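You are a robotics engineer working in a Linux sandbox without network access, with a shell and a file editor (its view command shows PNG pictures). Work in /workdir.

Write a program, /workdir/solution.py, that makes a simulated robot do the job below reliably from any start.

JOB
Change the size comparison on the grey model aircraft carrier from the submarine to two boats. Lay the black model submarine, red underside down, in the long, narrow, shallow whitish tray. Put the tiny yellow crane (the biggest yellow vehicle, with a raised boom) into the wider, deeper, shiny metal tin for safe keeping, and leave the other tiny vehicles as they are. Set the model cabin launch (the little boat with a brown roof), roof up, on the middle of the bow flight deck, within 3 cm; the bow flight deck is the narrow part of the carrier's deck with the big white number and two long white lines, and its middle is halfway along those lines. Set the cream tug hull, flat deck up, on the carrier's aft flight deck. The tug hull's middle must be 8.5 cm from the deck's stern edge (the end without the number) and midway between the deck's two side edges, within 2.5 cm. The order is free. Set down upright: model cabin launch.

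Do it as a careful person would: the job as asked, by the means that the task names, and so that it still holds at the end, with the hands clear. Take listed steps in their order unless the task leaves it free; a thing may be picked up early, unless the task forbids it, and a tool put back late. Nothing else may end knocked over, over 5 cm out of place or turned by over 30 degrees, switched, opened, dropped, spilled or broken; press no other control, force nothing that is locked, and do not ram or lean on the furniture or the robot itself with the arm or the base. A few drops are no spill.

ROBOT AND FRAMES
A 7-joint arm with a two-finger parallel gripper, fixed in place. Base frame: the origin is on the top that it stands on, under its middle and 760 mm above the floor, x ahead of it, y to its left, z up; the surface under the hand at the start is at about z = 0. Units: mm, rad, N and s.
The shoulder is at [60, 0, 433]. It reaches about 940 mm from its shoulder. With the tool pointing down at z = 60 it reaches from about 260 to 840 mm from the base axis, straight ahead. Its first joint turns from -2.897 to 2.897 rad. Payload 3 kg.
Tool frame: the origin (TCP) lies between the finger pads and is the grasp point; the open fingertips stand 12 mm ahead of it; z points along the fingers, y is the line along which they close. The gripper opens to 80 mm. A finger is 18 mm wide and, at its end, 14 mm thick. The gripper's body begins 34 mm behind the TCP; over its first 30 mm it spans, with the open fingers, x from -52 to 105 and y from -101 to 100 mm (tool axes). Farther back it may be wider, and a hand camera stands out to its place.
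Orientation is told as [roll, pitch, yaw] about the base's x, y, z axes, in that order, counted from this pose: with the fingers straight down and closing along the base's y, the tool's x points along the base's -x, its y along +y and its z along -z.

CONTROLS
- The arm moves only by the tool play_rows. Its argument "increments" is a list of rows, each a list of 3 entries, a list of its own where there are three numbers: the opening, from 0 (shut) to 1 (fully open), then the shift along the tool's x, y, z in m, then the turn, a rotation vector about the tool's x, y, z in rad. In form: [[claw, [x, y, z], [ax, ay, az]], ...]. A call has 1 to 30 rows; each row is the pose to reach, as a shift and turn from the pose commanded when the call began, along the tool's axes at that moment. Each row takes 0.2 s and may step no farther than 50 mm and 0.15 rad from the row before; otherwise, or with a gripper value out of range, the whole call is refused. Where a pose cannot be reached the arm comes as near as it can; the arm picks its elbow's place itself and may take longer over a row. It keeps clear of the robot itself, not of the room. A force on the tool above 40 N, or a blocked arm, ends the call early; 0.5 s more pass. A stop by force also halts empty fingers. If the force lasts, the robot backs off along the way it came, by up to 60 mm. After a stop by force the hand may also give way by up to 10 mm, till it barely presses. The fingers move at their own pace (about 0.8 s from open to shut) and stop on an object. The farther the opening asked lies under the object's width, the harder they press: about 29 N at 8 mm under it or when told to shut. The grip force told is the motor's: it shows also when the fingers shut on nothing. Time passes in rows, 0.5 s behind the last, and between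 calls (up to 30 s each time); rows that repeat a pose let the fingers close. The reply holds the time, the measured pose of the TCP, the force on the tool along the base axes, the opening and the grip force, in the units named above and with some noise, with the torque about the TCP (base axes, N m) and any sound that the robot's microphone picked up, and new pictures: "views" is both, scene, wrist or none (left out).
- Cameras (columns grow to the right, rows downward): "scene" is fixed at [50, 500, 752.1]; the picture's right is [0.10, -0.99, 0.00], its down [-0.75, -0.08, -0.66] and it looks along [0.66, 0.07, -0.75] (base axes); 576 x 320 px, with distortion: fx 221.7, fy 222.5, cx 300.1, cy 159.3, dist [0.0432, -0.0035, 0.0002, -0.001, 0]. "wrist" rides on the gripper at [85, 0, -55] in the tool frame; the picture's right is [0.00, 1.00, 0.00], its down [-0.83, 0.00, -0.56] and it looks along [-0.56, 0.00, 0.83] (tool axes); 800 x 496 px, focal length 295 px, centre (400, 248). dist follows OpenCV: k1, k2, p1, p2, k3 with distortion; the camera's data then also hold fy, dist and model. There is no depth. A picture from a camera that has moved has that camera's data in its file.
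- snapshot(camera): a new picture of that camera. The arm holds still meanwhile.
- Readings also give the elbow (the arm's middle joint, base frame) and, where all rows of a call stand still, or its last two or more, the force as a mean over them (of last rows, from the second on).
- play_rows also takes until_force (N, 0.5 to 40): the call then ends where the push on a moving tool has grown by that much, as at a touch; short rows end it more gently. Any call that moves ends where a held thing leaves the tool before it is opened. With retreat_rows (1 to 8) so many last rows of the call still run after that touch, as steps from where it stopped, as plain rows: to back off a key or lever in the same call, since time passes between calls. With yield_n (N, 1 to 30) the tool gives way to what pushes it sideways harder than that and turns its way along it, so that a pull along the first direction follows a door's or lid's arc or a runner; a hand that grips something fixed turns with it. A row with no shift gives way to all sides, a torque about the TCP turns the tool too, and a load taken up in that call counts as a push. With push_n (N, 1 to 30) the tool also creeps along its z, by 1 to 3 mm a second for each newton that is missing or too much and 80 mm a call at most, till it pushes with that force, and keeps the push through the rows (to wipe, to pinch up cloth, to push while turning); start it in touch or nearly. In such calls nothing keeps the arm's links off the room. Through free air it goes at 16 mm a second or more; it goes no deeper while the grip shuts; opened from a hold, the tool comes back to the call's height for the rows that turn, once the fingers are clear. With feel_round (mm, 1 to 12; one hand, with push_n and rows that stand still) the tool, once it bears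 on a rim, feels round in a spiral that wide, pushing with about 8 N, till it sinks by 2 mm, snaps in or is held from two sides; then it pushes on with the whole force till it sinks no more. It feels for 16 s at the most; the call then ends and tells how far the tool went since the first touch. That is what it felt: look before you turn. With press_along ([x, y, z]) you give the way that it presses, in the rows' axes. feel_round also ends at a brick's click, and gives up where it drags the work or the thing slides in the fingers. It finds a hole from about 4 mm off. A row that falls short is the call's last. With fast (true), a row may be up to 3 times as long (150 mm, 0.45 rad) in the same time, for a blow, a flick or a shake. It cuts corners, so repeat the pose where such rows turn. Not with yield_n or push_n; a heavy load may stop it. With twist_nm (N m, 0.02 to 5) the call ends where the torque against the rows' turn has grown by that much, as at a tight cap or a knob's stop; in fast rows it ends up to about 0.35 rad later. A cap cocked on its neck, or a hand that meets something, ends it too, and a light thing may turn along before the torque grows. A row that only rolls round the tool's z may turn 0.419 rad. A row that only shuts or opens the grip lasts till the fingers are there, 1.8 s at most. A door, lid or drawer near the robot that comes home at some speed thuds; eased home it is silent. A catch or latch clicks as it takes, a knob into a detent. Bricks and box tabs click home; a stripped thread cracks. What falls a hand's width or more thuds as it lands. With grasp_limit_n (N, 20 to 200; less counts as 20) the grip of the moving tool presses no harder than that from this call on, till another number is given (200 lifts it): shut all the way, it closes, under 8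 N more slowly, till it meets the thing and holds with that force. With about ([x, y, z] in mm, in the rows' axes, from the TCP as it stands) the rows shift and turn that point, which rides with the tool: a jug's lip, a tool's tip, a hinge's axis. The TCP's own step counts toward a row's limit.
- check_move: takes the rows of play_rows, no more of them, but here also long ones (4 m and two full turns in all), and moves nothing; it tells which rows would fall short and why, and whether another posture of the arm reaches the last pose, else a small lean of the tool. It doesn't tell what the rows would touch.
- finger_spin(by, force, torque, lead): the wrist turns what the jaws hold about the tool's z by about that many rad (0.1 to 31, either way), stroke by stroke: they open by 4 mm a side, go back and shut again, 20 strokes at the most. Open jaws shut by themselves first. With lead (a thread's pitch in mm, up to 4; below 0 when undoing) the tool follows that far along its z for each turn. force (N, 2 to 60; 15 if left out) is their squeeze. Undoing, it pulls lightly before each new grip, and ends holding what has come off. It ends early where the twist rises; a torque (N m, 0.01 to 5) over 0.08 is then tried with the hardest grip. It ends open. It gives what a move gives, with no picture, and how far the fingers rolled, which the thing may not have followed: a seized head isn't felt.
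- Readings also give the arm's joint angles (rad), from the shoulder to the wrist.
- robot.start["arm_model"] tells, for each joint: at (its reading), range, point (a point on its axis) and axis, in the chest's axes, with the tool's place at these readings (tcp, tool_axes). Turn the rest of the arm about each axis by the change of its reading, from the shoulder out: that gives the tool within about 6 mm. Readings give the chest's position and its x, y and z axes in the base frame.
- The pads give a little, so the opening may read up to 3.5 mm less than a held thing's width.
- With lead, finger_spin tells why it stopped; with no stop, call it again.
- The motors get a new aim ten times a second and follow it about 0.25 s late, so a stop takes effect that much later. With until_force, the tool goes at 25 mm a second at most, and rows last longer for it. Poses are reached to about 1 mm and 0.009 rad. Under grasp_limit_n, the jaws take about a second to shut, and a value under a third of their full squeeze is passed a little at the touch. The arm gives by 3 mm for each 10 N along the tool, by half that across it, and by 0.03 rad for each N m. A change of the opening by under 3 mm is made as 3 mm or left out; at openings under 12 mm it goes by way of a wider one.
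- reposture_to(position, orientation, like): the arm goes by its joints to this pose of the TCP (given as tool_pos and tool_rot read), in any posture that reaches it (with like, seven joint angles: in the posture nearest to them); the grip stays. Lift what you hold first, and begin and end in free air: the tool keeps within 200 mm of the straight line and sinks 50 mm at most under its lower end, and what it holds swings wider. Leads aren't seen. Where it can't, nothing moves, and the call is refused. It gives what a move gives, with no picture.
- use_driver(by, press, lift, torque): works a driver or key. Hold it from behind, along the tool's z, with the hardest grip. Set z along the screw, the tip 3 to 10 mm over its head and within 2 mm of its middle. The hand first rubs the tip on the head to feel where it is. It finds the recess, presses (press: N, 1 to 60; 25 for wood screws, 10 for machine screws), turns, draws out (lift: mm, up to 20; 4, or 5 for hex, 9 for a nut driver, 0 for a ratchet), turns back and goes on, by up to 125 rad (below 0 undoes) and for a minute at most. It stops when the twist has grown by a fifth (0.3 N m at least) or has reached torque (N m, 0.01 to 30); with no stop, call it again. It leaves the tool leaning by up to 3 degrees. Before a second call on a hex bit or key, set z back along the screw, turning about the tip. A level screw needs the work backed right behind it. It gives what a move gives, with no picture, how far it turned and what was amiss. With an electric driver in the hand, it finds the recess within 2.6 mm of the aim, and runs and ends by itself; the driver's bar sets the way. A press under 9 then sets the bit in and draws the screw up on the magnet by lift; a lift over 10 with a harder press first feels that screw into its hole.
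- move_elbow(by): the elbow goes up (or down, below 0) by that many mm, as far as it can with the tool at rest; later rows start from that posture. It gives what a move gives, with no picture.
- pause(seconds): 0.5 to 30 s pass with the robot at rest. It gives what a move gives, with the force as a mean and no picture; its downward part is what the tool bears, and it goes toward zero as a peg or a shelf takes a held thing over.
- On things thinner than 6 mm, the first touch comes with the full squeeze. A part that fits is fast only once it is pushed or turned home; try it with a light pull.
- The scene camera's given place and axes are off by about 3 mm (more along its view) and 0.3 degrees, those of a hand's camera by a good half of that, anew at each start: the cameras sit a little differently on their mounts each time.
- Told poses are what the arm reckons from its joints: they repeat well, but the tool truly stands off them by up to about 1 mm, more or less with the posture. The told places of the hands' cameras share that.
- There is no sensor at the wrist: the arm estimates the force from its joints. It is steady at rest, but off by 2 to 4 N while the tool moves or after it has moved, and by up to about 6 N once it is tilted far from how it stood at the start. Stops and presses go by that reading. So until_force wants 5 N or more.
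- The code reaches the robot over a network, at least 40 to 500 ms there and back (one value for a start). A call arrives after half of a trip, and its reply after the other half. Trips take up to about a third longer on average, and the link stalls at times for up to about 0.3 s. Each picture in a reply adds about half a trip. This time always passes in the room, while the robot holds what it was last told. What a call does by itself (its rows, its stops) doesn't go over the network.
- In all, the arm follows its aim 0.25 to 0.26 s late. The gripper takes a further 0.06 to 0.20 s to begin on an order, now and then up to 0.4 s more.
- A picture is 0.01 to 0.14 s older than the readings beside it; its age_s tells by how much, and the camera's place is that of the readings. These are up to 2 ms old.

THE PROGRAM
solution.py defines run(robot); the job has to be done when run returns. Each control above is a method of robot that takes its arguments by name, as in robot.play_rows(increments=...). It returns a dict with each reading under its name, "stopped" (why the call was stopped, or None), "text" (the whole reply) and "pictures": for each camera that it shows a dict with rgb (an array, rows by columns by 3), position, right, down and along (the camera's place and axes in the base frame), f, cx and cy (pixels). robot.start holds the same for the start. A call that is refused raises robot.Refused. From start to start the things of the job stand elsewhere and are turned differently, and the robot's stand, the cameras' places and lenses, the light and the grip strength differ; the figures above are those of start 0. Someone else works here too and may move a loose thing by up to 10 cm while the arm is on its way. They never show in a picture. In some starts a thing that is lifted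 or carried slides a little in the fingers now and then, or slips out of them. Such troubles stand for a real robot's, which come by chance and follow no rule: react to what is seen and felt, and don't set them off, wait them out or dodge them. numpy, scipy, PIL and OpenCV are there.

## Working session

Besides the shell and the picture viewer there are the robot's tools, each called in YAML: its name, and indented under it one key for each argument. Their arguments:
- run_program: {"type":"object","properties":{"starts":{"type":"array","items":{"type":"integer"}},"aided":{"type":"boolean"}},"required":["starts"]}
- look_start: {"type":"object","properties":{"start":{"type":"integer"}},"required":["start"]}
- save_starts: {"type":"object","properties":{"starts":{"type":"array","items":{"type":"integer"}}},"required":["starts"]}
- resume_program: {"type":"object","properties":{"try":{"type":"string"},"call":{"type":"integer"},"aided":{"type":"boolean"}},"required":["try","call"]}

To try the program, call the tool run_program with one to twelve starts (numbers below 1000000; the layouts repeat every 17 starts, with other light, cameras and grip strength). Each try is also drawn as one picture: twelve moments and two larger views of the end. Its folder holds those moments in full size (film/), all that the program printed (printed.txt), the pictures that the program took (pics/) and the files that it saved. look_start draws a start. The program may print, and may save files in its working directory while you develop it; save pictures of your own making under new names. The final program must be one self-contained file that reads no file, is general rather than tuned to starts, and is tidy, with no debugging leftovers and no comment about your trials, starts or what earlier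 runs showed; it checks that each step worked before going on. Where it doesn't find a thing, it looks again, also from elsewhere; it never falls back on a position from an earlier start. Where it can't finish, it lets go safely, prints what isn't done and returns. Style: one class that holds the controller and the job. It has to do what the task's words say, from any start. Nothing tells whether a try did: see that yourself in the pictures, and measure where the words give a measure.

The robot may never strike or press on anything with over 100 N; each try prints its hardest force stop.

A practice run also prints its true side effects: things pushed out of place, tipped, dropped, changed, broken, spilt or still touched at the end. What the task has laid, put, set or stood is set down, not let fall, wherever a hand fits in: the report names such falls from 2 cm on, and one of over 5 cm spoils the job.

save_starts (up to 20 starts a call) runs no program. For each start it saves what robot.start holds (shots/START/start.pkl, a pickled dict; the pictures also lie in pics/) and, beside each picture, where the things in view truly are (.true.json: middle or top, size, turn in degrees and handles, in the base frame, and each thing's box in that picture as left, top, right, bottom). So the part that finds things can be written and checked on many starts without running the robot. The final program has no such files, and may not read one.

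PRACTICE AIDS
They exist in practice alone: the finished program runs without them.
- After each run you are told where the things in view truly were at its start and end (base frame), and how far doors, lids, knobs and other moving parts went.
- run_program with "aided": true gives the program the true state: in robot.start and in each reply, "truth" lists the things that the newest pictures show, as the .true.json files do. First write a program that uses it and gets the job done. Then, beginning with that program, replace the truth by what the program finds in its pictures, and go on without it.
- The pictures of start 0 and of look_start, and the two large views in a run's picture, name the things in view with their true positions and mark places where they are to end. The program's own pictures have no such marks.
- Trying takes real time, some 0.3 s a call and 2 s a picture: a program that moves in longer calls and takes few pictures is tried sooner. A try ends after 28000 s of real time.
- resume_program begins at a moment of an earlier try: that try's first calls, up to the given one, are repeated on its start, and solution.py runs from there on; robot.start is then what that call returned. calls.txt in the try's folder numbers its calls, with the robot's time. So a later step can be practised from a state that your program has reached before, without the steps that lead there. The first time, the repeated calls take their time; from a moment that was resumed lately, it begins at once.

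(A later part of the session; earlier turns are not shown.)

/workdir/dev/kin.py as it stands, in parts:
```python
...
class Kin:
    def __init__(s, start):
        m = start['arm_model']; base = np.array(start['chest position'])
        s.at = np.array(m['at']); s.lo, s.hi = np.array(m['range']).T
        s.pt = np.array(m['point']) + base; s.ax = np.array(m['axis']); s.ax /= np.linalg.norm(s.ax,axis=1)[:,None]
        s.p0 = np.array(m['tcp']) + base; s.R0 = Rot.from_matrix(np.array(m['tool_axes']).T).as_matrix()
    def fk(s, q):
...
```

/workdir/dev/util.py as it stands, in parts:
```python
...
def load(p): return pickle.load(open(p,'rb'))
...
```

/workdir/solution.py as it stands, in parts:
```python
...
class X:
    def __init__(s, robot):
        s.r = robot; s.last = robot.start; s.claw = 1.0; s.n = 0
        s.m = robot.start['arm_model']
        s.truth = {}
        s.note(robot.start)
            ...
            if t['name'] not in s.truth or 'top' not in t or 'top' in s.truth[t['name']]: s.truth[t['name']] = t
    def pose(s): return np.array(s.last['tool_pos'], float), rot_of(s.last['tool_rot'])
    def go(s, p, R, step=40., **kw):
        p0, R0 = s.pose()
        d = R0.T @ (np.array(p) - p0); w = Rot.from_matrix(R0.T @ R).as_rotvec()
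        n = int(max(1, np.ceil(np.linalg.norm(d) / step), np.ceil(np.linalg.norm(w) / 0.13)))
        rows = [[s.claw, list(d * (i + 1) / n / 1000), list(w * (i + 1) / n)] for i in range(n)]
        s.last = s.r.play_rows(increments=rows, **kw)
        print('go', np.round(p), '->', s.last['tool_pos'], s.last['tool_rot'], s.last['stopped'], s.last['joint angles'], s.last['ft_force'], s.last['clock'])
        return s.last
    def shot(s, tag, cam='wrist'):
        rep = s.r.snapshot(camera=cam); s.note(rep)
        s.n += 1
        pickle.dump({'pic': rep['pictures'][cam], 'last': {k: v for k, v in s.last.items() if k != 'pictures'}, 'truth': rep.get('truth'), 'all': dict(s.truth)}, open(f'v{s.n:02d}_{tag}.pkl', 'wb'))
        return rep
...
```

View /tmp/a.png

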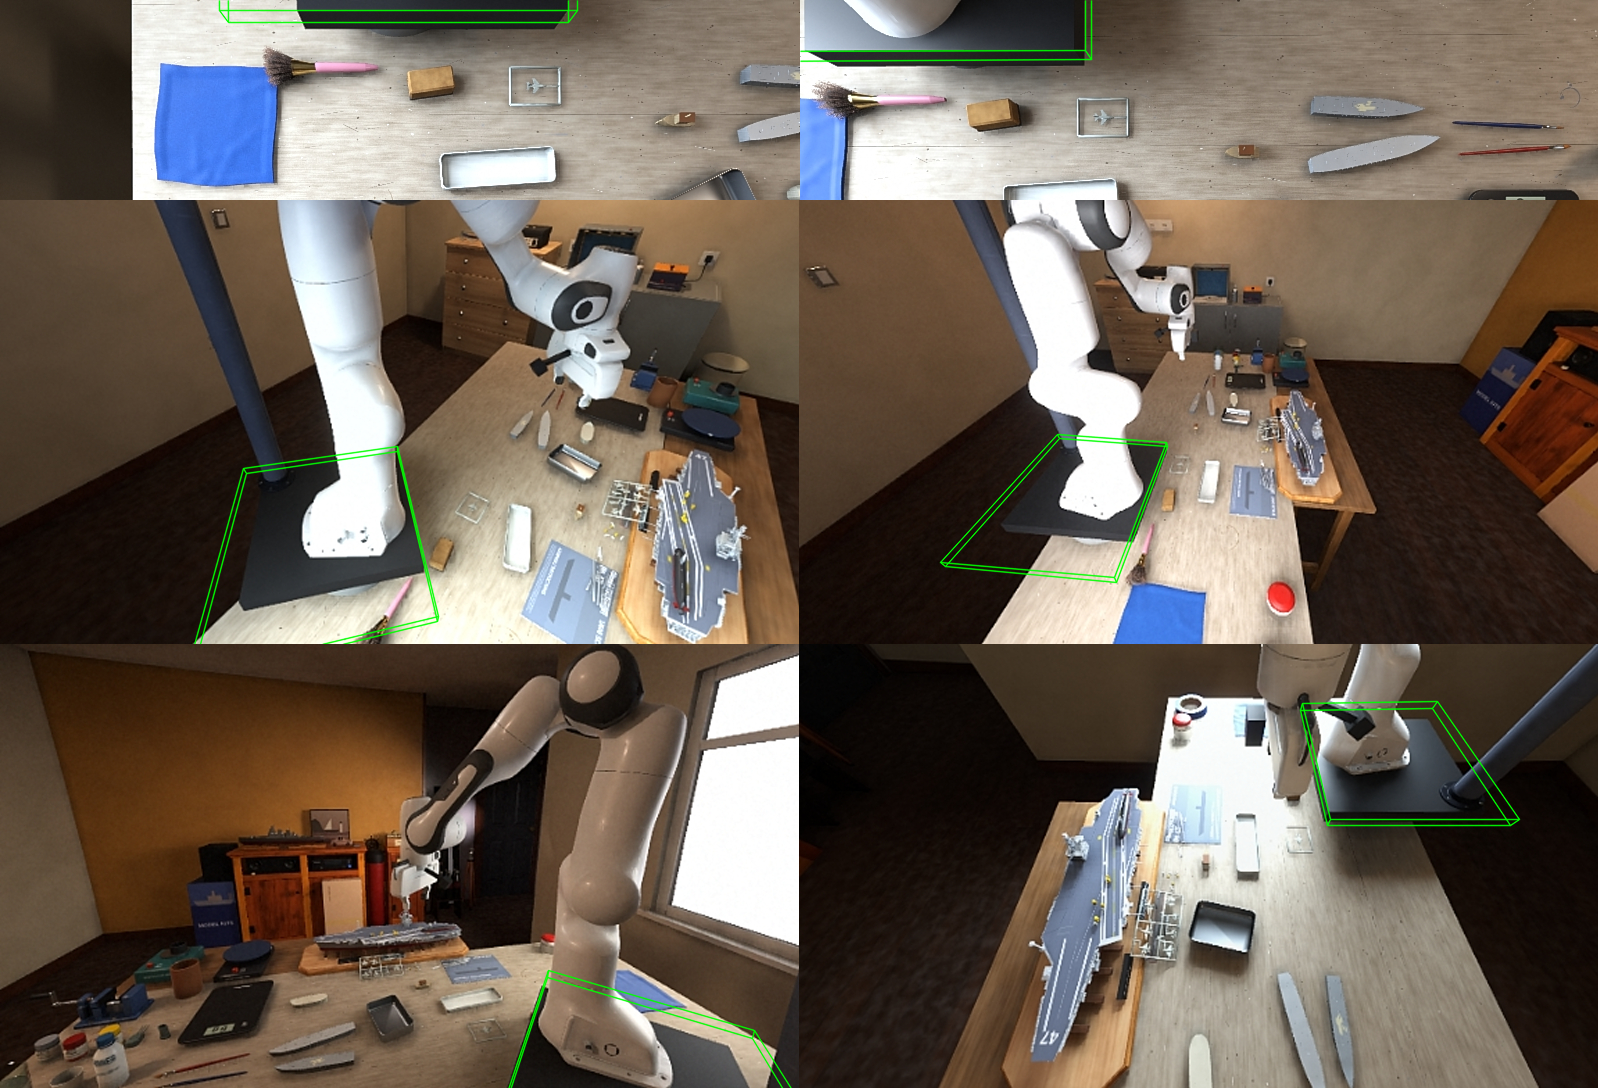

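```bash
cd /workdir/dev; cat > aided.py <<'EOF'
import itertools, pickle, time
import cv2
import numpy as np
from scipy.spatial.transform import Rotation

DOWN = np.diag([-1.0, 1.0, -1.0])
CAMERA_AT = np.array([85.0, 0.0, -55.0])
CAMERA_ALONG = np.array([-0.562, 0.0, 0.827])
HAND = [(-21, 21, -101, 101, -60, -34), (-32, 32, -104, 104, -100, -60), (-53, -20, -17, 17, -78, -41),
        (68, 107, -15, 15, -80, -40), (30, 85, -7, 7, -105, -60), (-50, 50, -50, 50, -250, -100)]
STAND = [(-240, 143, -135, 222, 100)]
CLUTTER_Z = 32.0
DECK_Z = 82.0
SOLIDS = {
    'carrier': [(-300, 300, -110, 150, -50), (-283, 287, -88, 66, 0), (-110, 62, 60, 90, 0), (-100, -41, -80, -34, 87),
                (116, 128, -82, -71, 35), (-196, -184, -54, -43, 17), (30, 83, -7, 19, 13)],
    'submarine': [(-75, 75, -9, 9, 18), (-64, -55, -12, 12, 22), (30, 49, -4, 4, 34)],
    'crane': [(-9, 10, -4, 4, 21)],
    'launch': [(-27, 27, -10, 10, 12), (-17, 8, -8, 8, 22), (-3, 2, -2, 2, 31)],
    'tug': [(-50, 50, -18, 18, 20)],
    'tray': [(-90, 90, -28, 28, 14)],
    'tin': [(-65, 65, -45, 45, 28)],
}
GRIPS = {'submarine': (6.0, 17.5, 36.0), 'crane': (-1.0, 6.0, 24.0), 'launch': (-2.0, 20.0, 36.0), 'tug': (0.0, 36.0, 56.0)}
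BOW_GOAL, AFT_GOAL = (175.0, -16.0), (-190.0, -1.0)
NAMES = {'submarine': 'model submarine', 'crane': 'tiny crash crane', 'launch': 'model cabin launch', 'tug': 'tug hull', 'tray': 'weighing tray', 'tin': 'offcut tin'}

class Trouble(Exception):
    pass

def wrap(a): return (a + np.pi) % (2 * np.pi) - np.pi
def turn_z(a):
    c, s = np.cos(a), np.sin(a)
    return np.array([[c, -s, 0], [s, c, 0], [0, 0, 1.0]])
def attitude(pose): return Rotation.from_euler('xyz', pose[3:]).as_matrix() @ DOWN
def placed(place, points): return np.asarray(points, float) @ turn_z(place[3]).T + place[:3]
def box_points(boxes, step=6.0):
    out = []
    for b in boxes:
        axes = [np.linspace(lo, hi, int(np.ceil((hi - lo) / step)) + 1) for lo, hi in zip(b[0::2], b[1::2])]
        g = np.stack(np.meshgrid(*axes, indexing='ij'), -1).reshape(-1, 3)
        out.append(g[((g == b[0::2]) | (g == b[1::2])).sum(1) >= 1])
    return np.vstack(out)

class Job:
    def __init__(self, robot):
        self.robot, self.state = robot, robot.start
        m = robot.start['arm_model']; chest = np.array(robot.start['chest position'])
        self.q0 = np.array(m['at']); self.q_range = np.array(m['range'])
        self.joint_points = np.array(m['point']) + chest; self.joint_axes = np.array(m['axis'])
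        self.tool0 = np.array(m['tcp']) + chest, Rotation.from_matrix(np.array(m['tool_axes']).T).as_matrix()
        self.shoulder = self.joint_points[1]
        self.body = box_points(HAND)
        self.opening = 80.0
        self.places = {}
        self.load = None
        self.truth = {}; self.log = []
        self.note(robot.start)

    def say(self, *a): print('%6.1f' % self.state['clock'], *a)
    def note(self, rep):
        for t in rep.get('truth') or []:
            if 'size' not in t: continue
            key = t['name'] + ('/top' if 'top' in t else '')
            old = self.truth.get(key)
            if old and self.load is None and np.abs(np.subtract(t.get('centre', t.get('top')), old.get('centre', old.get('top')))).max() > 3:
                self.say('   TRUTH moved', key, old.get('centre', old.get('top')), old['yaw'], '->', t.get('centre', t.get('top')), t['yaw'], t.get('tilt'), 'tcp', rep.get('tool_pos'))
            self.truth[key] = t
    def true_place(self, name):
        if name == 'carrier':
            t = self.truth['aft flight deck/top']; yaw = np.radians(t['yaw'] + 180)
            return np.r_[placed(np.r_[t['top'], yaw], [189, 2, 0]), yaw]
        if name == 'tray':
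            t = self.truth['weighing tray/top']; return np.r_[t['top'][:2], 0, np.radians(t['yaw'])]
        t = self.truth[NAMES[name]]
        yaw = np.radians(t['yaw'] + {'submarine': 180, 'tug': 180, 'crane': 180 + 27}.get(name, 0))
        return np.r_[t['centre'][:2], t['foot_top_z'][0], yaw]
    def picture(self, tag):
        rep = self.robot.snapshot(camera='wrist'); self.note(rep)
        pic = rep['pictures']['wrist']
        self.log.append({'tag': tag, 'pic': {k: v for k, v in pic.items() if k != 'rgb'}, 'state': {k: v for k, v in self.state.items() if k not in ('pictures', 'truth')}, 'truth': dict(self.truth), 'held': self.load and self.load[0]})
        pickle.dump(self.log, open('log.pkl', 'wb'))
        return pic

    # ---- arm
    def azimuth(self, p): return np.arctan2(p[1] - self.shoulder[1], p[0] - self.shoulder[0])
    def pose(self, p, roll, pitch, heading):
        mid = self.azimuth(p) + np.pi / 4
        return np.r_[p[:3], roll, pitch, mid + wrap(heading - mid)]
    def here(self): return self.pose(self.state['tool_pos'], *self.state['tool_rot'])
    def forward(self, q):
        R, t, pts, axs = np.eye(3), np.zeros(3), [], []
        for pt, ax, S in zip(self.joint_points, self.joint_axes, Rotation.from_rotvec(self.joint_axes * (q - self.q0)[:, None]).as_matrix()):
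            pts.append(R @ pt + t); axs.append(R @ ax)
            t, R = t + R @ (pt - S @ pt), R @ S
        return R @ self.tool0[0] + t, R @ self.tool0[1], np.array(pts), np.array(axs)
    def strain(self, pose):
        az, R = self.azimuth(pose), attitude(pose)
        q = np.array([az, 0.6, 0, 1.8, 0, 0.7, az - pose[5]]); free = [0, 1, 3, 4, 5, 6]
        for _ in range(30):
            p, Rq, pts, axs = self.forward(q)
            e = np.r_[pose[:3] - p, 300 * Rotation.from_matrix(R @ Rq.T).as_rotvec()]
            if np.linalg.norm(e) < 0.5: break
            J = np.vstack([np.cross(axs, p - pts).T, 300 * axs.T])[:, free]
            dq = np.linalg.solve(J.T @ J + 60 * np.eye(6), J.T @ e)
            q[free] += dq * min(1, 0.4 / np.abs(dq).max())
        else:
            return np.inf
        room = np.minimum(q - self.q_range[:, 0], self.q_range[:, 1] - q)
        room[3] = min(room[3], q[3] - 0.75)
        if q[3] < 0.72 or room.min() < -0.35: return np.inf
        return 40 * np.sum(np.maximum(0.3 - room, 0) ** 1.5) * 2
    def rows(self, poses):
        a = self.here(); R = attitude(a)
        return [[self.opening / 80, (R.T @ (p[:3] - a[:3]) / 1000).tolist(), Rotation.from_matrix(R.T @ attitude(p)).as_rotvec().tolist()] for p in poses]
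    def reachable(self, poses):
        keep = np.unique(np.linspace(0, len(poses) - 1, 30).round().astype(int))
        rep = self.robot.check_move(increments=self.rows([poses[i] for i in keep]))
        self.say('check', rep['text'][:200])
        return 'would fall short' not in rep or 'row' not in str(rep['would fall short'])
    def play(self, poses, **kw):
        for i in range(0, len(poses), 26):
            self.state = self.robot.play_rows(increments=self.rows(poses[i:i + 26]), **kw); self.note(self.state)
            if self.state['stopped']:
                self.say('STOPPED', self.state['text'].replace('\n', '; ')[:600])
                return self.state['stopped']
            want = poses[i:i + 26][-1]
            if np.linalg.norm(self.here()[:3] - want[:3]) > 8 or np.abs(wrap(self.here()[3:] - want[3:])).max() > 0.06:
                self.say('SHORT', want.round(2), self.state['text'].replace('\n', '; ')[:600])
                return 'short'
    def paced(self, corners, step):
        corners = np.array(corners)
        d = np.diff(corners, axis=0)
        s = np.r_[0, np.cumsum(np.maximum(np.linalg.norm(d[:, :3], axis=1) / step, np.linalg.norm(d[:, 3:], axis=1) / 0.105) + 1e-9)]
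        n = int(np.ceil(s[-1])) + 1
        at = np.r_[0.5, np.arange(1, n) + 0.5 * 0, ] if False else np.interp(np.arange(1, n + 1), [0, 1, n - 1, n] if n > 2 else [0, n], [0, 0.5, n - 1.5, n - 1] if n > 2 else [0, n - 1]) * s[-1] / (n - 1)
        return list(np.stack([np.interp(at, s, c) for c in corners.T], 1))
    def grip(self, opening):
        self.opening = opening
        self.state = self.robot.play_rows(increments=[[opening / 80, [0, 0, 0], [0, 0, 0]]] * 2); self.note(self.state)

    # ---- room
    def relief(self, margin, skip=(), ground=0.0):
        m = np.full((1100, 800), ground, np.float32)
        solids = [(np.zeros(4), b) for b in STAND] + [(p, b) for n, p in self.places.items() if n not in skip for b in SOLIDS[n]]
        for p, (x0, x1, y0, y1, top) in sorted(solids, key=lambda s: s[0][2] + s[1][4]):
            x0, y0, x1, y1 = x0 - margin, y0 - margin, x1 + margin, y1 + margin
            c = placed(p, [[x0, y0, 0], [x1, y0, 0], [x1, y1, 0], [x0, y1, 0]])
            cv2.fillConvexPoly(m, np.round((c[:, :2] + [400, 1100]) * 8).astype(np.int32), float(max(p[2] + top, ground)), shift=4)
        return m
    def lowest(self, relief, pose, points):
        w = points @ attitude(pose).T
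        ij = np.clip(np.round((w[:, :2] + pose[:2] + [400, 1100]) / 2).astype(int), 0, [799, 1099])
        return float(np.max(relief[ij[:, 1], ij[:, 0]] - w[:, 2]))
    def fingers(self, opening):
        h = opening / 2
        one = box_points([(-9, 9, h, h + 14, -8, 12), (-10, 10, h + 4, h + 20, -20, -8), (-11, 11, h + 4, h + 27, -34, -20)], 3.0)
        return np.vstack([one, one * [1, -1, 1]])
    def route(self, a, b, load=None, clear=12.0):
        relief = self.relief(12, [load[0]] if load else [], CLUTTER_Z)
        pts = np.vstack([self.body, self.fingers(max(self.opening, 36))] + ([load[1]] if load else []))
        polar = [np.r_[self.azimuth(p), np.linalg.norm(p[:2] - self.shoulder[:2]), p[2:]] for p in (a, b)]
        n = int(max(np.linalg.norm(b[:2] - a[:2]) / 10, np.linalg.norm(b[3:] - a[3:]) / 0.08)) + 2
        u = np.linspace(0, 1, n)
        path = polar[0] + u[:, None] * (polar[1] - polar[0])
        path[:, :2] = self.shoulder[:2] + path[:, 1:2] * np.c_[np.cos(path[:, 0]), np.sin(path[:, 0])]
        z = np.maximum(path[:, 2], [self.lowest(relief, p, pts) + clear for p in path])
        i = 0
        while i < n - 1:
            j = i + 1 + np.argmax((z[i + 1:] - z[i]) / np.arange(1, n - i))
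            z[i:j + 1] = np.linspace(z[i], z[j], j - i + 1); i = j
        path[:, 2] = z
        return [a] + list(path) + [b]
    def travel(self, b):
        why = self.play(self.paced(self.route(self.here(), b, self.load, 12.0 if self.load else 25.0), 30 if self.load else 42))
        if why: raise Trouble(why)
    def shift(self, b, step=15, **kw):
        return self.play(self.paced([self.here(), b], step), **kw)
    def view_pose(self, target, distance, heading, pitch):
        R = attitude([0, 0, 0, 0, pitch, heading])
        return self.pose(np.array(target) - R @ (CAMERA_AT + distance * CAMERA_ALONG), 0, pitch, heading)
    def look_at(self, target, distance, tag):
        now = self.here()
        opts = [self.view_pose(target, distance, self.azimuth(target) + h, p) for h in np.radians([-45, 0, 45, 90, 135, 180]) for p in (0.6, 0.4, 0.2, 0, -0.2)]
        self.travel(min(opts, key=lambda p: self.strain(p) + 40 * (0.6 - p[4]) + 4 * abs(p[5] - now[5])))
        return self.picture(tag)

    # ---- plans
    def grasp_pose(self, name, place, flip, pitch, roll):
        along, width, opening = GRIPS[name]
        g = self.pose(placed(place, [along, 0, 0]), roll, pitch, place[3] + flip)
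        g[2] += 2.5 - (self.fingers(opening) @ attitude(g).T)[:, 2].min()
        return g
    def crowding(self, pose, opening, skip):
        if self.lowest(self.reliefs[1], pose, self.fingers(opening)) > pose[2] + 1.5: return np.inf
        room = pose[2] - self.lowest(self.reliefs[0], pose, self.body)
        if room < 4: return np.inf
        low = pose[2] + (self.body @ attitude(pose).T)[:, 2].min()
        return max(15 - room, 0) + max(CLUTTER_Z - low, 0) * 0.7
    def goals(self, name):
        if name == 'submarine':
            t = self.places['tray']
            return [(np.r_[t[:2], 1.3, t[3] + f], 0) for f in (0, np.pi)]
        if name == 'crane':
            t = self.places['tin']
            return [(np.r_[t[:2], 1.0, t[3] + f], 2 * abs(np.sin(f))) for f in np.arange(8) * np.pi / 4]
        c = self.places['carrier']
        if name == 'tug':
            return [(np.r_[placed(c, AFT_GOAL + (0,)), c[3] + f], 0) for f in (0, np.pi)]
        return [(np.r_[placed(c, [BOW_GOAL[0] - back, BOW_GOAL[1], 0]), c[3] + f + np.radians(off)], back * 1.2 + abs(off) * 0.4)
                for f in (0, np.pi) for off in (0, -12, 12, -24, 24) for back in (0, 6, 12)]
    def moved_with(self, pose, place, goal):
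        d = goal[3] - place[3]
        return self.pose(goal[:3] + turn_z(d) @ (pose[:3] - place[:3]), pose[3], pose[4], pose[5] + d)
    def load_points(self, name, place, pose):
        pts = box_points([b[:4] + (0, b[4]) for b in SOLIDS[name]])
        return name, (placed(place, pts) - pose[:3]) @ attitude(pose)
    def plan(self, name, dest):
        t0 = time.process_time()
        place = self.places[name]; _, width, opening = GRIPS[name]
        self.reliefs = self.relief(5, [name]), self.relief(1, [name] + ([dest] if dest != 'carrier' else []))
        goals = self.goals(name); opts = []
        cands = sorted(itertools.product((0, np.pi), (0, 10, -10, 18, -18, 25, -25, 30, 35, 40), (0, 7, -7, 13, -13)), key=lambda c: 0.35 * abs(c[1]) + 2.5 * abs(c[2]))
        for flip, pitch, roll in cands:
            cost = 0.35 * abs(pitch) + 2.5 * abs(roll)
            bound = sorted(o[0] for o in opts)[5] if len(opts) > 5 else np.inf
            if cost > bound: break
            g = self.grasp_pose(name, place, flip, np.radians(pitch), np.radians(roll))
            cost += self.crowding(g, opening, ())
            if cost < bound: cost += self.strain(g)
            for goal, extra in goals:
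                if cost + extra >= bound: continue
                s = self.moved_with(g, place, goal)
                total = cost + extra + self.crowding(s, width + 8, ())
                if total < bound: total += self.strain(s)
                if total < bound: opts.append((total + 1.0 * abs(s[5] - g[5]), g, s, goal, (flip, pitch, roll)))
        opts.sort(key=lambda o: o[0])
        self.say('plan', name, len(opts), 'cpu %.1f' % (time.process_time() - t0))
        for cost, g, s, goal, how in opts[:8]:
            up = np.array([0, 0, 70.0, 0, 0, 0])
            legs = [self.route(self.here(), g + up), self.route(g, s, self.load_points(name, place, g))]
            path = self.paced(legs[0], 60)[::4] + [g + up, g] + self.paced(legs[1], 60)[::3] + [s]
            self.say('  option', round(cost, 1), how, g.round(2), s.round(2))
            if self.reachable(path): return g, goal, how
        raise Trouble('no plan')

    def inhand(self, tag):
        name = self.load[0]; t = self.truth[NAMES[name]]; h = self.here()
        self.say('   inhand', tag, ((np.array(t['centre']) - h[:3]) @ attitude(h)).round(1), 'dyaw', round(np.degrees(wrap(np.radians(t['yaw']) - h[5])), 1), 'tilt', t['tilt'], 'w', self.state['gripper_width'], 'F', self.state['grip_force'], self.state['ft_force'])

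    def transfer(self, name, dest):
        up = np.array([0, 0, 1.0, 0, 0, 0])
        _, width, opening = GRIPS[name]
        if dest != 'carrier':
            self.look_at(self.places[dest][:3], 240, 'look_' + dest); self.places[dest] = self.true_place(dest)
        self.places[name] = self.true_place(name)
        for _ in range(3):
            g, goal, (flip, pitch, roll) = self.plan(name, dest)
            self.opening = opening
            self.travel(g + 80 * up)
            self.picture('hover_' + name); p = self.true_place(name)
            far = np.linalg.norm(p[:3] - self.places[name][:3]) > 8; self.places[name] = p
            if far: continue
            g = self.grasp_pose(name, p, flip, np.radians(pitch), np.radians(roll))
            self.shift(g + 32 * up)
            self.picture('near_' + name); p = self.true_place(name)
            far = np.linalg.norm(p[:3] - self.places[name][:3]) > 8; self.places[name] = p
            if not far: break
        if self.shift(g, 6, until_force=7): raise Trouble('touch')
        self.say('at grasp err', (self.here() - g).round(3))
        self.shift(g, 6); self.say('at grasp err', (self.here() - g).round(3))
        self.grip(0.0)
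        g = self.here(); self.load = self.load_points(name, p, g); self.inhand('closed')
        self.picture('closed_' + name)
        try:
            why = self.shift(g + 35 * up, 10)
            self.picture('lifted_' + name); self.inhand('lifted')
            if why: raise Trouble(why)
            s = self.moved_with(g, p, goal)
            for _ in range(3):
                self.travel(s + 50 * up)
                self.picture('over_' + name); self.inhand('over')
                old = self.places[dest]; self.places[dest] = self.true_place(dest)
                if np.linalg.norm(old[:3] - self.places[dest][:3]) < 3: break
                goal = min(self.goals(name), key=lambda o: abs(wrap(o[0][3] - goal[3])) + 0.01 * o[1])[0]; s = self.moved_with(g, p, goal)
            why = self.shift(s + 20 * up, 10)
            self.picture('low_' + name); self.inhand('low')
            if why: raise Trouble(why)
            why = self.shift(s - 0.5 * up, 2.5, until_force=6)
            self.say('set err', (self.here() - s).round(3)); self.inhand('set')
        except Trouble:
            self.picture('lost_' + name); self.inhand('lost'); self.load = None
            self.shift(self.here() + 80 * up); self.opening = 80; self.picture('lost2_' + name)
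            self.say('lost', self.truth[NAMES[name]])
            raise
        self.grip(self.state['gripper_width'] + (6 if name == 'submarine' else 12)); self.inhand('open')
        self.load = None
        self.shift(self.here() + 85 * up, 12)
        self.picture('after_' + name); self.places[name] = self.true_place(name)
        self.say('result', name, self.truth[NAMES[name]], 'goal', goal.round(1))

    def run(self):
        az = self.azimuth(self.here())
        order = np.radians([-28, 12, 52])
        for a in (order if az < 0.2 else order[::-1]):
            t = self.shoulder * [1, 1, 0] + 540 * np.array([np.cos(a), np.sin(a), 0])
            self.travel(self.view_pose(t, 460, a, 0.52)); self.picture('survey')
        self.places = {n: self.true_place(n) for n in SOLIDS}
        self.look_at(placed(self.places['carrier'], [-40, 0, 0]), 280, 'look_carrier')
        for name, dest in (('submarine', 'tray'), ('crane', 'tin'), ('launch', 'carrier'), ('tug', 'carrier')):
            for _ in range(3):
                try:
                    self.transfer(name, dest); break
                except Trouble as e:
                    self.say('TROUBLE', name, e)
                    if self.truth[NAMES[name]]['tilt'] > 20: break
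        self.opening = 80
        self.look_at(placed(self.places['carrier'], [0, 0, 0]), 300, 'end_carrier')
        self.look_at((self.places['tin'] + self.places['tray'])[:3] / 2, 330, 'end_table')

def run(robot):
    np.set_printoptions(suppress=True, linewidth=200)
    Job(robot).run()
    print('\n' * 1500)
EOF
cp aided.py ../solution.py
```

```text
(no output)
```

run_program:
  starts: [0]
  aided: true

```text
start 0: the program ran to its end; ended at 159 s after 115 calls; force stops 1, the hardest at 40 N; side effects: deck fire truck tipped; deck tractor tipped; deck tractor tipped; deck tractor was pushed out of place; deck stub was pushed out of place; deck tractor was pushed out of place; picture: runs/004_start0/film.png
truly, at the start (base frame, mm): model submarine middle [619.0, 215.0, 99.0], turned -87.0 degrees; weighing tray top [324.0, 156.0, 1.0], turned -86.0 degrees; tiny crash crane middle [623.0, 388.0, 92.0], turned -90.0 degrees; offcut tin middle [394.0, 483.0, 14.0], turned -64.0 degrees; model cabin launch middle [249.0, 443.0, 16.0], turned -90.0 degrees; bow flight deck top [652.0, 580.0, 82.0], turned -90.0 degrees; tug hull middle [362.0, 682.0, 10.0], turned -85.0 degrees; aft flight deck top [638.0, 215.0, 82.0], turned -90.0 degrees; dial middle [520.0, -210.0, 48.0], turned to 0.0 degrees (shut 0.0, open 355.0); booklet cover middle [464.0, 130.0, 3.0], turned to -0.0 degrees (shut 0.0, open 180.0); instruction booklet middle [464.0, 130.0, 1.0], turned -91.0 degrees; plain light sprue rod middle [529.0, 141.0, 4.0], turned -90.0 degrees; kitchen timer middle [520.0, -210.0, 17.0], turned -90.0 degrees; light runner with three pins middle [518.0, 155.0, 5.0], turned -90.0 degrees; stubby thick light offcut middle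 [490.0, 162.0, 5.0], turned -90.0 degrees; thin dark sprue rod middle [497.0, 164.0, 4.0], turned -87.0 degrees
truly, at the end (base frame, mm): model submarine middle [336.0, 476.0, 29.0], turned 173.0 degrees; weighing tray top [543.0, 410.0, 53.0], turned 161.0 degrees; tiny crash crane middle [668.0, 394.0, 92.0], turned 128.0 degrees; offcut tin middle [335.0, 476.0, 14.0], turned -39.0 degrees; model cabin launch middle [685.0, 565.0, 98.0], turned 74.0 degrees; bow flight deck top [682.0, 574.0, 82.0], turned -94.0 degrees; tug hull middle [643.0, 210.0, 92.0], turned -94.0 degrees; aft flight deck top [643.0, 211.0, 82.0], turned -94.0 degrees; tiny jet middle [190.0, 222.0, 4.0], turned -90.0 degrees; spare runner middle [190.0, 220.0, 2.0], turned -90.0 degrees; tiny folded-wing radar plane middle [487.0, 410.0, 7.0], turned -89.0 degrees; weighing tray middle [540.0, 410.0, 58.0], turned 161.0 degrees; sprue stub middle [501.0, 324.0, 2.0], turned -90.0 degrees; tiny tow tractor middle [507.0, 355.0, 4.0], turned -90.0 degrees; sprue stub middle [508.0, 365.0, 2.0], turned -90.0 degrees; sprue corner middle [497.0, 263.0, 2.0], turned -90.0 degrees
truly, parts that move: dial turns from 0 (shut) to 355 (open) degrees: 0 at the start, 0 to 0 on the way, 0 at the end; booklet cover turns from 0 (shut) to 180 (open) degrees: -0 at the start, -0 to -0 on the way, -0 at the end; turntable platter turns from 0 (shut) to 360 (open) degrees: -0 at the start, -0 to -0 on the way, -0 at the end; kitchen scale tare button slides from 0 (shut) to 2 (open) mm: -0 at the start, -0 to -0 on the way, -0 at the end
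 -0.6   -0.002 -0.003  0.004]
 137.3    inhand closed [-0.1 -0.   4. ] dyaw 179.8 tilt 0 w 34.6 F 29.3 [-0.5, 1.7, 0.6]
 139.3    inhand lifted [-0.5 -0.2  3.9] dyaw 179.8 tilt 0 w 34.6 F 29.0 [0.6, 1.0, 0.0]
 144.4    inhand over [-0.3 -0.2  4.2] dyaw 179.8 tilt 0 w 34.5 F 28.4 [0.5, 0.1, 0.0]
 146.3    inhand low [ 0.3 -0.   3.9] dyaw 179.8 tilt 0 w 34.5 F 29.8 [-0.7, -0.6, 0.4]
 149.3 set err [ 0.083  0.727 -0.1    0.004 -0.002 -0.001]
 149.3    inhand set [ 0.7 -1.1  3.9] dyaw 179.8 tilt 0 w 34.5 F 29.2 [0.6, 1.9, 0.6]
 150.5    inhand open [ 0.4 -1.   3.8] dyaw 179.8 tilt 0 w 46.5 F 0.1 [0.6, 1.7, -0.1]
 153.0 result tug {'name': 'tug hull', 'centre': [643.0, 210.0, 92.0], 'size': [100.0, 36.0, 20.0], 'yaw': -94.0, 'tilt': 0, 'foot_top_z': [82.0, 102.0]} goal [641.9 210.1  82.    1.5]
 159.0    TRUTH moved sprue stub [508.0, 365.0, 2.0] -90.0 -> [501.0, 324.0, 2.0] -90.0 0 tcp None
 159.0    TRUTH moved sprue stub [501.0, 324.0, 2.0] -90.0 -> [508.0, 365.0, 2.0] -90.0 0 tcp None
```

```bash
cd /workdir/runs/004_start0; grep -v "^$" printed.txt | grep -v "sprue\|tractor" | cut -c1-260 | head -60
```

```text
  15.4 plan submarine 13 cpu 0.1
  15.4   option 1.6 (0, 0, 0) [618.69 220.99  96.5    0.     0.     1.62] [323.58 161.99  15.8    0.     0.     1.64]
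  15.4 check every row is in reach
  22.8 at grasp err [ 1.214  0.308  0.1   -0.002 -0.001  0.002]
  23.9 at grasp err [-0.086  0.108  0.1   -0.002 -0.001  0.002]
  25.4    inhand closed [ 6.1 -0.1 -2.4] dyaw 179.9 tilt 0 w 17.3 F 29.2 [0.9, -0.5, 0.3]
  27.3    inhand lifted [ 6.1 -0.5 -2.7] dyaw 179.9 tilt 0 w 17.3 F 28.9 [0.3, -0.5, 0.2]
  30.6    inhand over [ 6.1 -0.3 -2.9] dyaw -179.9 tilt 0 w 17.3 F 28.9 [1.0, 1.3, 0.1]
  32.6    inhand low [ 6.5 -0.5 -1.9] dyaw 179.6 tilt 0 w 17.3 F 29.4 [-0.1, -1.1, 1.2]
  35.5 STOPPED clock: 35.5; tool_pos: [323.7, 162.0, 18.6]; tool_rot: [0.0, -0.002, 1.646]; ft_force: [0.3, -0.6, 2.2]; moment: [0.01, 0.0, 0.02]; gripper_width: 17.3; grip_force: 28.8; joint angles: [0.515, 0.724, 0.051, 2.756, 0.098, -0.34, -1.183]; elbow: [
  35.5 set err [ 0.206 -0.092  2.7    0.002 -0.001  0.004]
  35.5    inhand set [ 6.1 -0.8 -2.4] dyaw 179.7 tilt 0 w 17.3 F 28.8 [0.3, -0.6, 2.2]
  36.7    inhand open [ 6.   0.1 -2.3] dyaw -179.9 tilt 3 w 21.7 F 0.1 [0.5, -0.1, 1.1]
  39.2    TRUTH moved model submarine [324.0, 156.0, 21.0] -86.0 -> [323.0, 156.0, 106.0] -86.0 6 tcp [323.2, 161.5, 103.8]
  39.2    TRUTH moved weighing tray/top [324.0, 156.0, 1.0] -87.0 -> [324.0, 155.0, 86.0] -87.0 None tcp [323.2, 161.5, 103.8]
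  39.2    TRUTH moved weighing tray [324.0, 156.0, 7.0] -87.0 -> [324.0, 155.0, 92.0] -87.0 0 tcp [323.2, 161.5, 103.8]
  39.2 result submarine {'name': 'model submarine', 'centre': [323.0, 156.0, 106.0], 'size': [150.0, 24.0, 34.0], 'yaw': -86.0, 'tilt': 6, 'foot_top_z': [88.0, 125.0]} goal [324.  156.    1.3   1.6]
  42.6    TRUTH moved model submarine [323.0, 156.0, 106.0] -86.0 -> [387.0, 530.0, 144.0] -79.0 35 tcp [386.1, 523.2, 145.4]
  42.6    TRUTH moved weighing tray/top [324.0, 156.0, 86.0] -87.0 -> [389.0, 508.0, 134.0] -80.0 None tcp [386.1, 523.2, 145.4]
  42.6    TRUTH moved weighing tray [324.0, 156.0, 92.0] -87.0 -> [389.0, 512.0, 139.0] -80.0 35 tcp [386.1, 523.2, 145.4]
  42.6 plan crane 8 cpu 0.0
  42.6   option 2.2 (3.141592653589793, 0, 0) [623.45 387.11  96.5    0.     0.    -1.1 ] [394.95 482.67  15.5    0.     0.    -0.33]
  42.6 check every row is in reach
  49.0    TRUTH moved model submarine [387.0, 529.0, 144.0] -79.0 -> [608.0, 398.0, 177.0] 132.0 4 tcp [604.7, 403.5, 174.5]
  49.0    TRUTH moved weighing tray/top [389.0, 508.0, 134.0] -80.0 -> [600.0, 409.0, 157.0] 131.0 None tcp [604.7, 403.5, 174.5]
  49.0    TRUTH moved weighing tray [389.0, 512.0, 139.0] -80.0 -> [601.0, 409.0, 163.0] 131.0 3 tcp [604.7, 403.5, 174.5]
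  50.3    TRUTH moved model submarine [608.0, 398.0, 177.0] 132.0 -> [625.0, 381.0, 179.0] 117.0 1 tcp [623.6, 386.8, 176.4]
  50.3    TRUTH moved weighing tray/top [600.0, 409.0, 157.0] 131.0 -> [621.0, 392.0, 159.0] 117.0 None tcp [623.6, 386.8, 176.4]
  50.3    TRUTH moved weighing tray [601.0, 409.0, 163.0] 131.0 -> [621.0, 392.0, 165.0] 117.0 0 tcp [623.6, 386.8, 176.4]
  52.2    TRUTH moved model submarine [625.0, 381.0, 179.0] 117.0 -> [614.0, 406.0, 133.0] 117.0 24 tcp [624.1, 387.9, 138.8]
  52.2    TRUTH moved weighing tray/top [621.0, 392.0, 158.0] 117.0 -> [624.0, 389.0, 119.0] 117.0 None tcp [624.1, 387.9, 138.8]
  52.2    TRUTH moved weighing tray [621.0, 392.0, 165.0] 117.0 -> [623.0, 392.0, 125.0] 117.0 24 tcp [624.1, 387.9, 138.8]
  52.2 STOPPED clock: 52.2; tool_pos: [624.1, 387.9, 138.8]; tool_rot: [0.006, -0.005, -1.1]; ft_force: [-1.1, 1.5, 2.4]; moment: [-0.11, -0.05, -0.03]; gripper_width: 21.3; grip_force: 0.1; joint angles: [1.096, 0.939, -0.579, 1.597, 0.653, 0.801, 1.34]; elbo
  52.2    TRUTH moved tiny crash crane [623.0, 388.0, 92.0] -90.0 -> [582.0, 407.0, 92.0] 148.0 11 tcp None
  52.2 plan crane 15 cpu 0.0
  52.2   option 1.0 (3.141592653589793, 0, 0) [581.   407.09  94.5    0.     0.     3.05] [393.56 483.9   15.5    0.     0.     2.02]
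  52.2 check would fall short: row 9, 10, 11, 12, 13, 14, 15, 16, 17, 18 (row 9: joint 7 at its end (1 is at the shoulder); short by 2.0 mm and 1.937 rad; another posture of the arm reaches the last pose)
  52.2   option 1.7 (0, 0, 0) [581.   407.09  94.5    0.     0.    -0.09] [393.05 483.33  15.5    0.     0.    -0.33]
  52.2 check every row is in reach
  55.8    TRUTH moved model submarine [614.0, 406.0, 133.0] 117.0 -> [560.0, 408.0, 168.0] 175.0 24 tcp [580.4, 406.8, 174.1]
  55.8    TRUTH moved weighing tray/top [624.0, 389.0, 119.0] 117.0 -> [579.0, 407.0, 154.0] 175.0 None tcp [580.4, 406.8, 174.1]
  55.8    TRUTH moved weighing tray [623.0, 392.0, 125.0] 117.0 -> [577.0, 407.0, 160.0] 175.0 24 tcp [580.4, 406.8, 174.1]
  57.7    TRUTH moved model submarine [560.0, 408.0, 168.0] 175.0 -> [561.0, 409.0, 121.0] 175.0 23 tcp [581.7, 407.5, 126.6]
  57.7    TRUTH moved weighing tray/top [579.0, 407.0, 154.0] 175.0 -> [580.0, 408.0, 107.0] 175.0 None tcp [581.7, 407.5, 126.6]
  57.7    TRUTH moved weighing tray [577.0, 407.0, 160.0] 175.0 -> [578.0, 408.0, 113.0] 175.0 23 tcp [581.7, 407.5, 126.6]
  60.1    TRUTH moved model submarine [561.0, 409.0, 121.0] 175.0 -> [560.0, 409.0, 89.0] 175.0 23 tcp [580.6, 407.4, 95.4]
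  60.1    TRUTH moved weighing tray/top [580.0, 408.0, 107.0] 175.0 -> [579.0, 408.0, 76.0] 175.0 None tcp [580.6, 407.4, 95.4]
  60.1    TRUTH moved bow flight deck/top [652.0, 580.0, 82.0] -90.0 -> [642.0, 578.0, 87.0] -93.0 None tcp [580.6, 407.4, 95.4]
  60.1    TRUTH moved aft flight deck/top [638.0, 215.0, 82.0] -90.0 -> [610.0, 215.0, 86.0] -93.0 None tcp [580.6, 407.4, 95.4]
  60.1    TRUTH moved weighing tray [578.0, 408.0, 112.0] 175.0 -> [577.0, 408.0, 81.0] 175.0 23 tcp [580.6, 407.4, 95.4]
  60.1    TRUTH moved model aircraft carrier [636.0, 404.0, 96.0] -90.0 -> [611.0, 404.0, 93.0] -93.0 34 tcp [580.6, 407.4, 95.4]
  60.1    TRUTH moved tiny fire truck [626.0, 472.0, 89.0] -90.0 -> [528.0, 464.0, 12.0] 40.0 162 tcp [580.6, 407.4, 95.4]
  60.1 at grasp err [-0.404  0.313  0.9   -0.002  0.003 -0.002]
  61.2    TRUTH moved bow flight deck/top [642.0, 578.0, 87.0] -93.0 -> [646.0, 578.0, 87.0] -94.0 None tcp [580.9, 406.3, 94.6]
  61.2 at grasp err [-0.104 -0.787  0.1    0.009 -0.004 -0.002]
  62.6    inhand closed [-1.5  0.3  2. ] dyaw 152.7 tilt 11 w 17.3 F 29.0 [-0.9, 0.7, 1.0]
  64.5    inhand lifted [-0.8 -0.2 37. ] dyaw 152.6 tilt 11 w 17.3 F 29.1 [-0.2, 0.2, 0.8]
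  67.5    inhand over [-204.3  -10.5  -26.5] dyaw 167.1 tilt 11 w 17.3 F 28.9 [-0.3, 0.9, 0.1]
  69.0    inhand over [-216.6  -27.3  -24.9] dyaw 160.6 tilt 11 w 17.3 F 29.4 [0.5, -0.2, -0.7]
  70.3    inhand over [-227.   -43.6  -28.2] dyaw 154.7 tilt 11 w 17.3 F 29.5 [0.1, -0.2, -0.4]
```

```bash
cd /workdir/dev; python3 - <<'EOF'
s=open('aided.py').read()
s=s.replace("GRIPS = {'submarine': (6.0, 17.5, 36.0)","GRIPS = {'submarine': (39.0, 6.0, 22.0)")
s=s.replace("g[2] += 2.5 - (self","g[2] += (19.3 if name == 'submarine' else 2.5) - (self")
s=s.replace("""        return [[self.opening / 80, (R.T @ (p[:3] - a[:3]) / 1000).tolist(), Rotation.from_matrix(R.T @ attitude(p)).as_rotvec().tolist()] for p in poses]""",
"""        rows, last = [], np.zeros(3)
        for p in poses:
            w = Rotation.from_matrix(R.T @ attitude(p)).as_rotvec()
            other = w * (1 - 2 * np.pi / max(np.linalg.norm(w), 1e-6))
            last = other if np.linalg.norm(other - last) < np.linalg.norm(w - last) - 1 else w
            rows.append([self.opening / 80, (R.T @ (p[:3] - a[:3]) / 1000).tolist(), last.tolist()])
        return rows""")
s=s.replace("(6 if name == 'submarine' else 12)","12")
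s=s.replace("why = self.shift(s - 0.5 * up, 2.5, until_force=6)","why = self.shift(s + 0.3 * up, 2.5, until_force=6)")
s=s.replace("if old and self.load is None and","if old and self.load is None and 'sprue' not in key and 'tractor' not in key and")
s=s.replace("self.state['text'].replace('\\n', '; ')[:600])\n                return self.state['stopped']","self.state['stopped'], self.state['tool_pos'], self.state['ft_force'], self.state['gripper_width'], self.state['text'].split('\\n')[-1], self.state.get('sound'))\n                return self.state['stopped']")
open('aided.py','w').write(s)
EOF
cp aided.py ../solution.py
```

```text
(no output)
```

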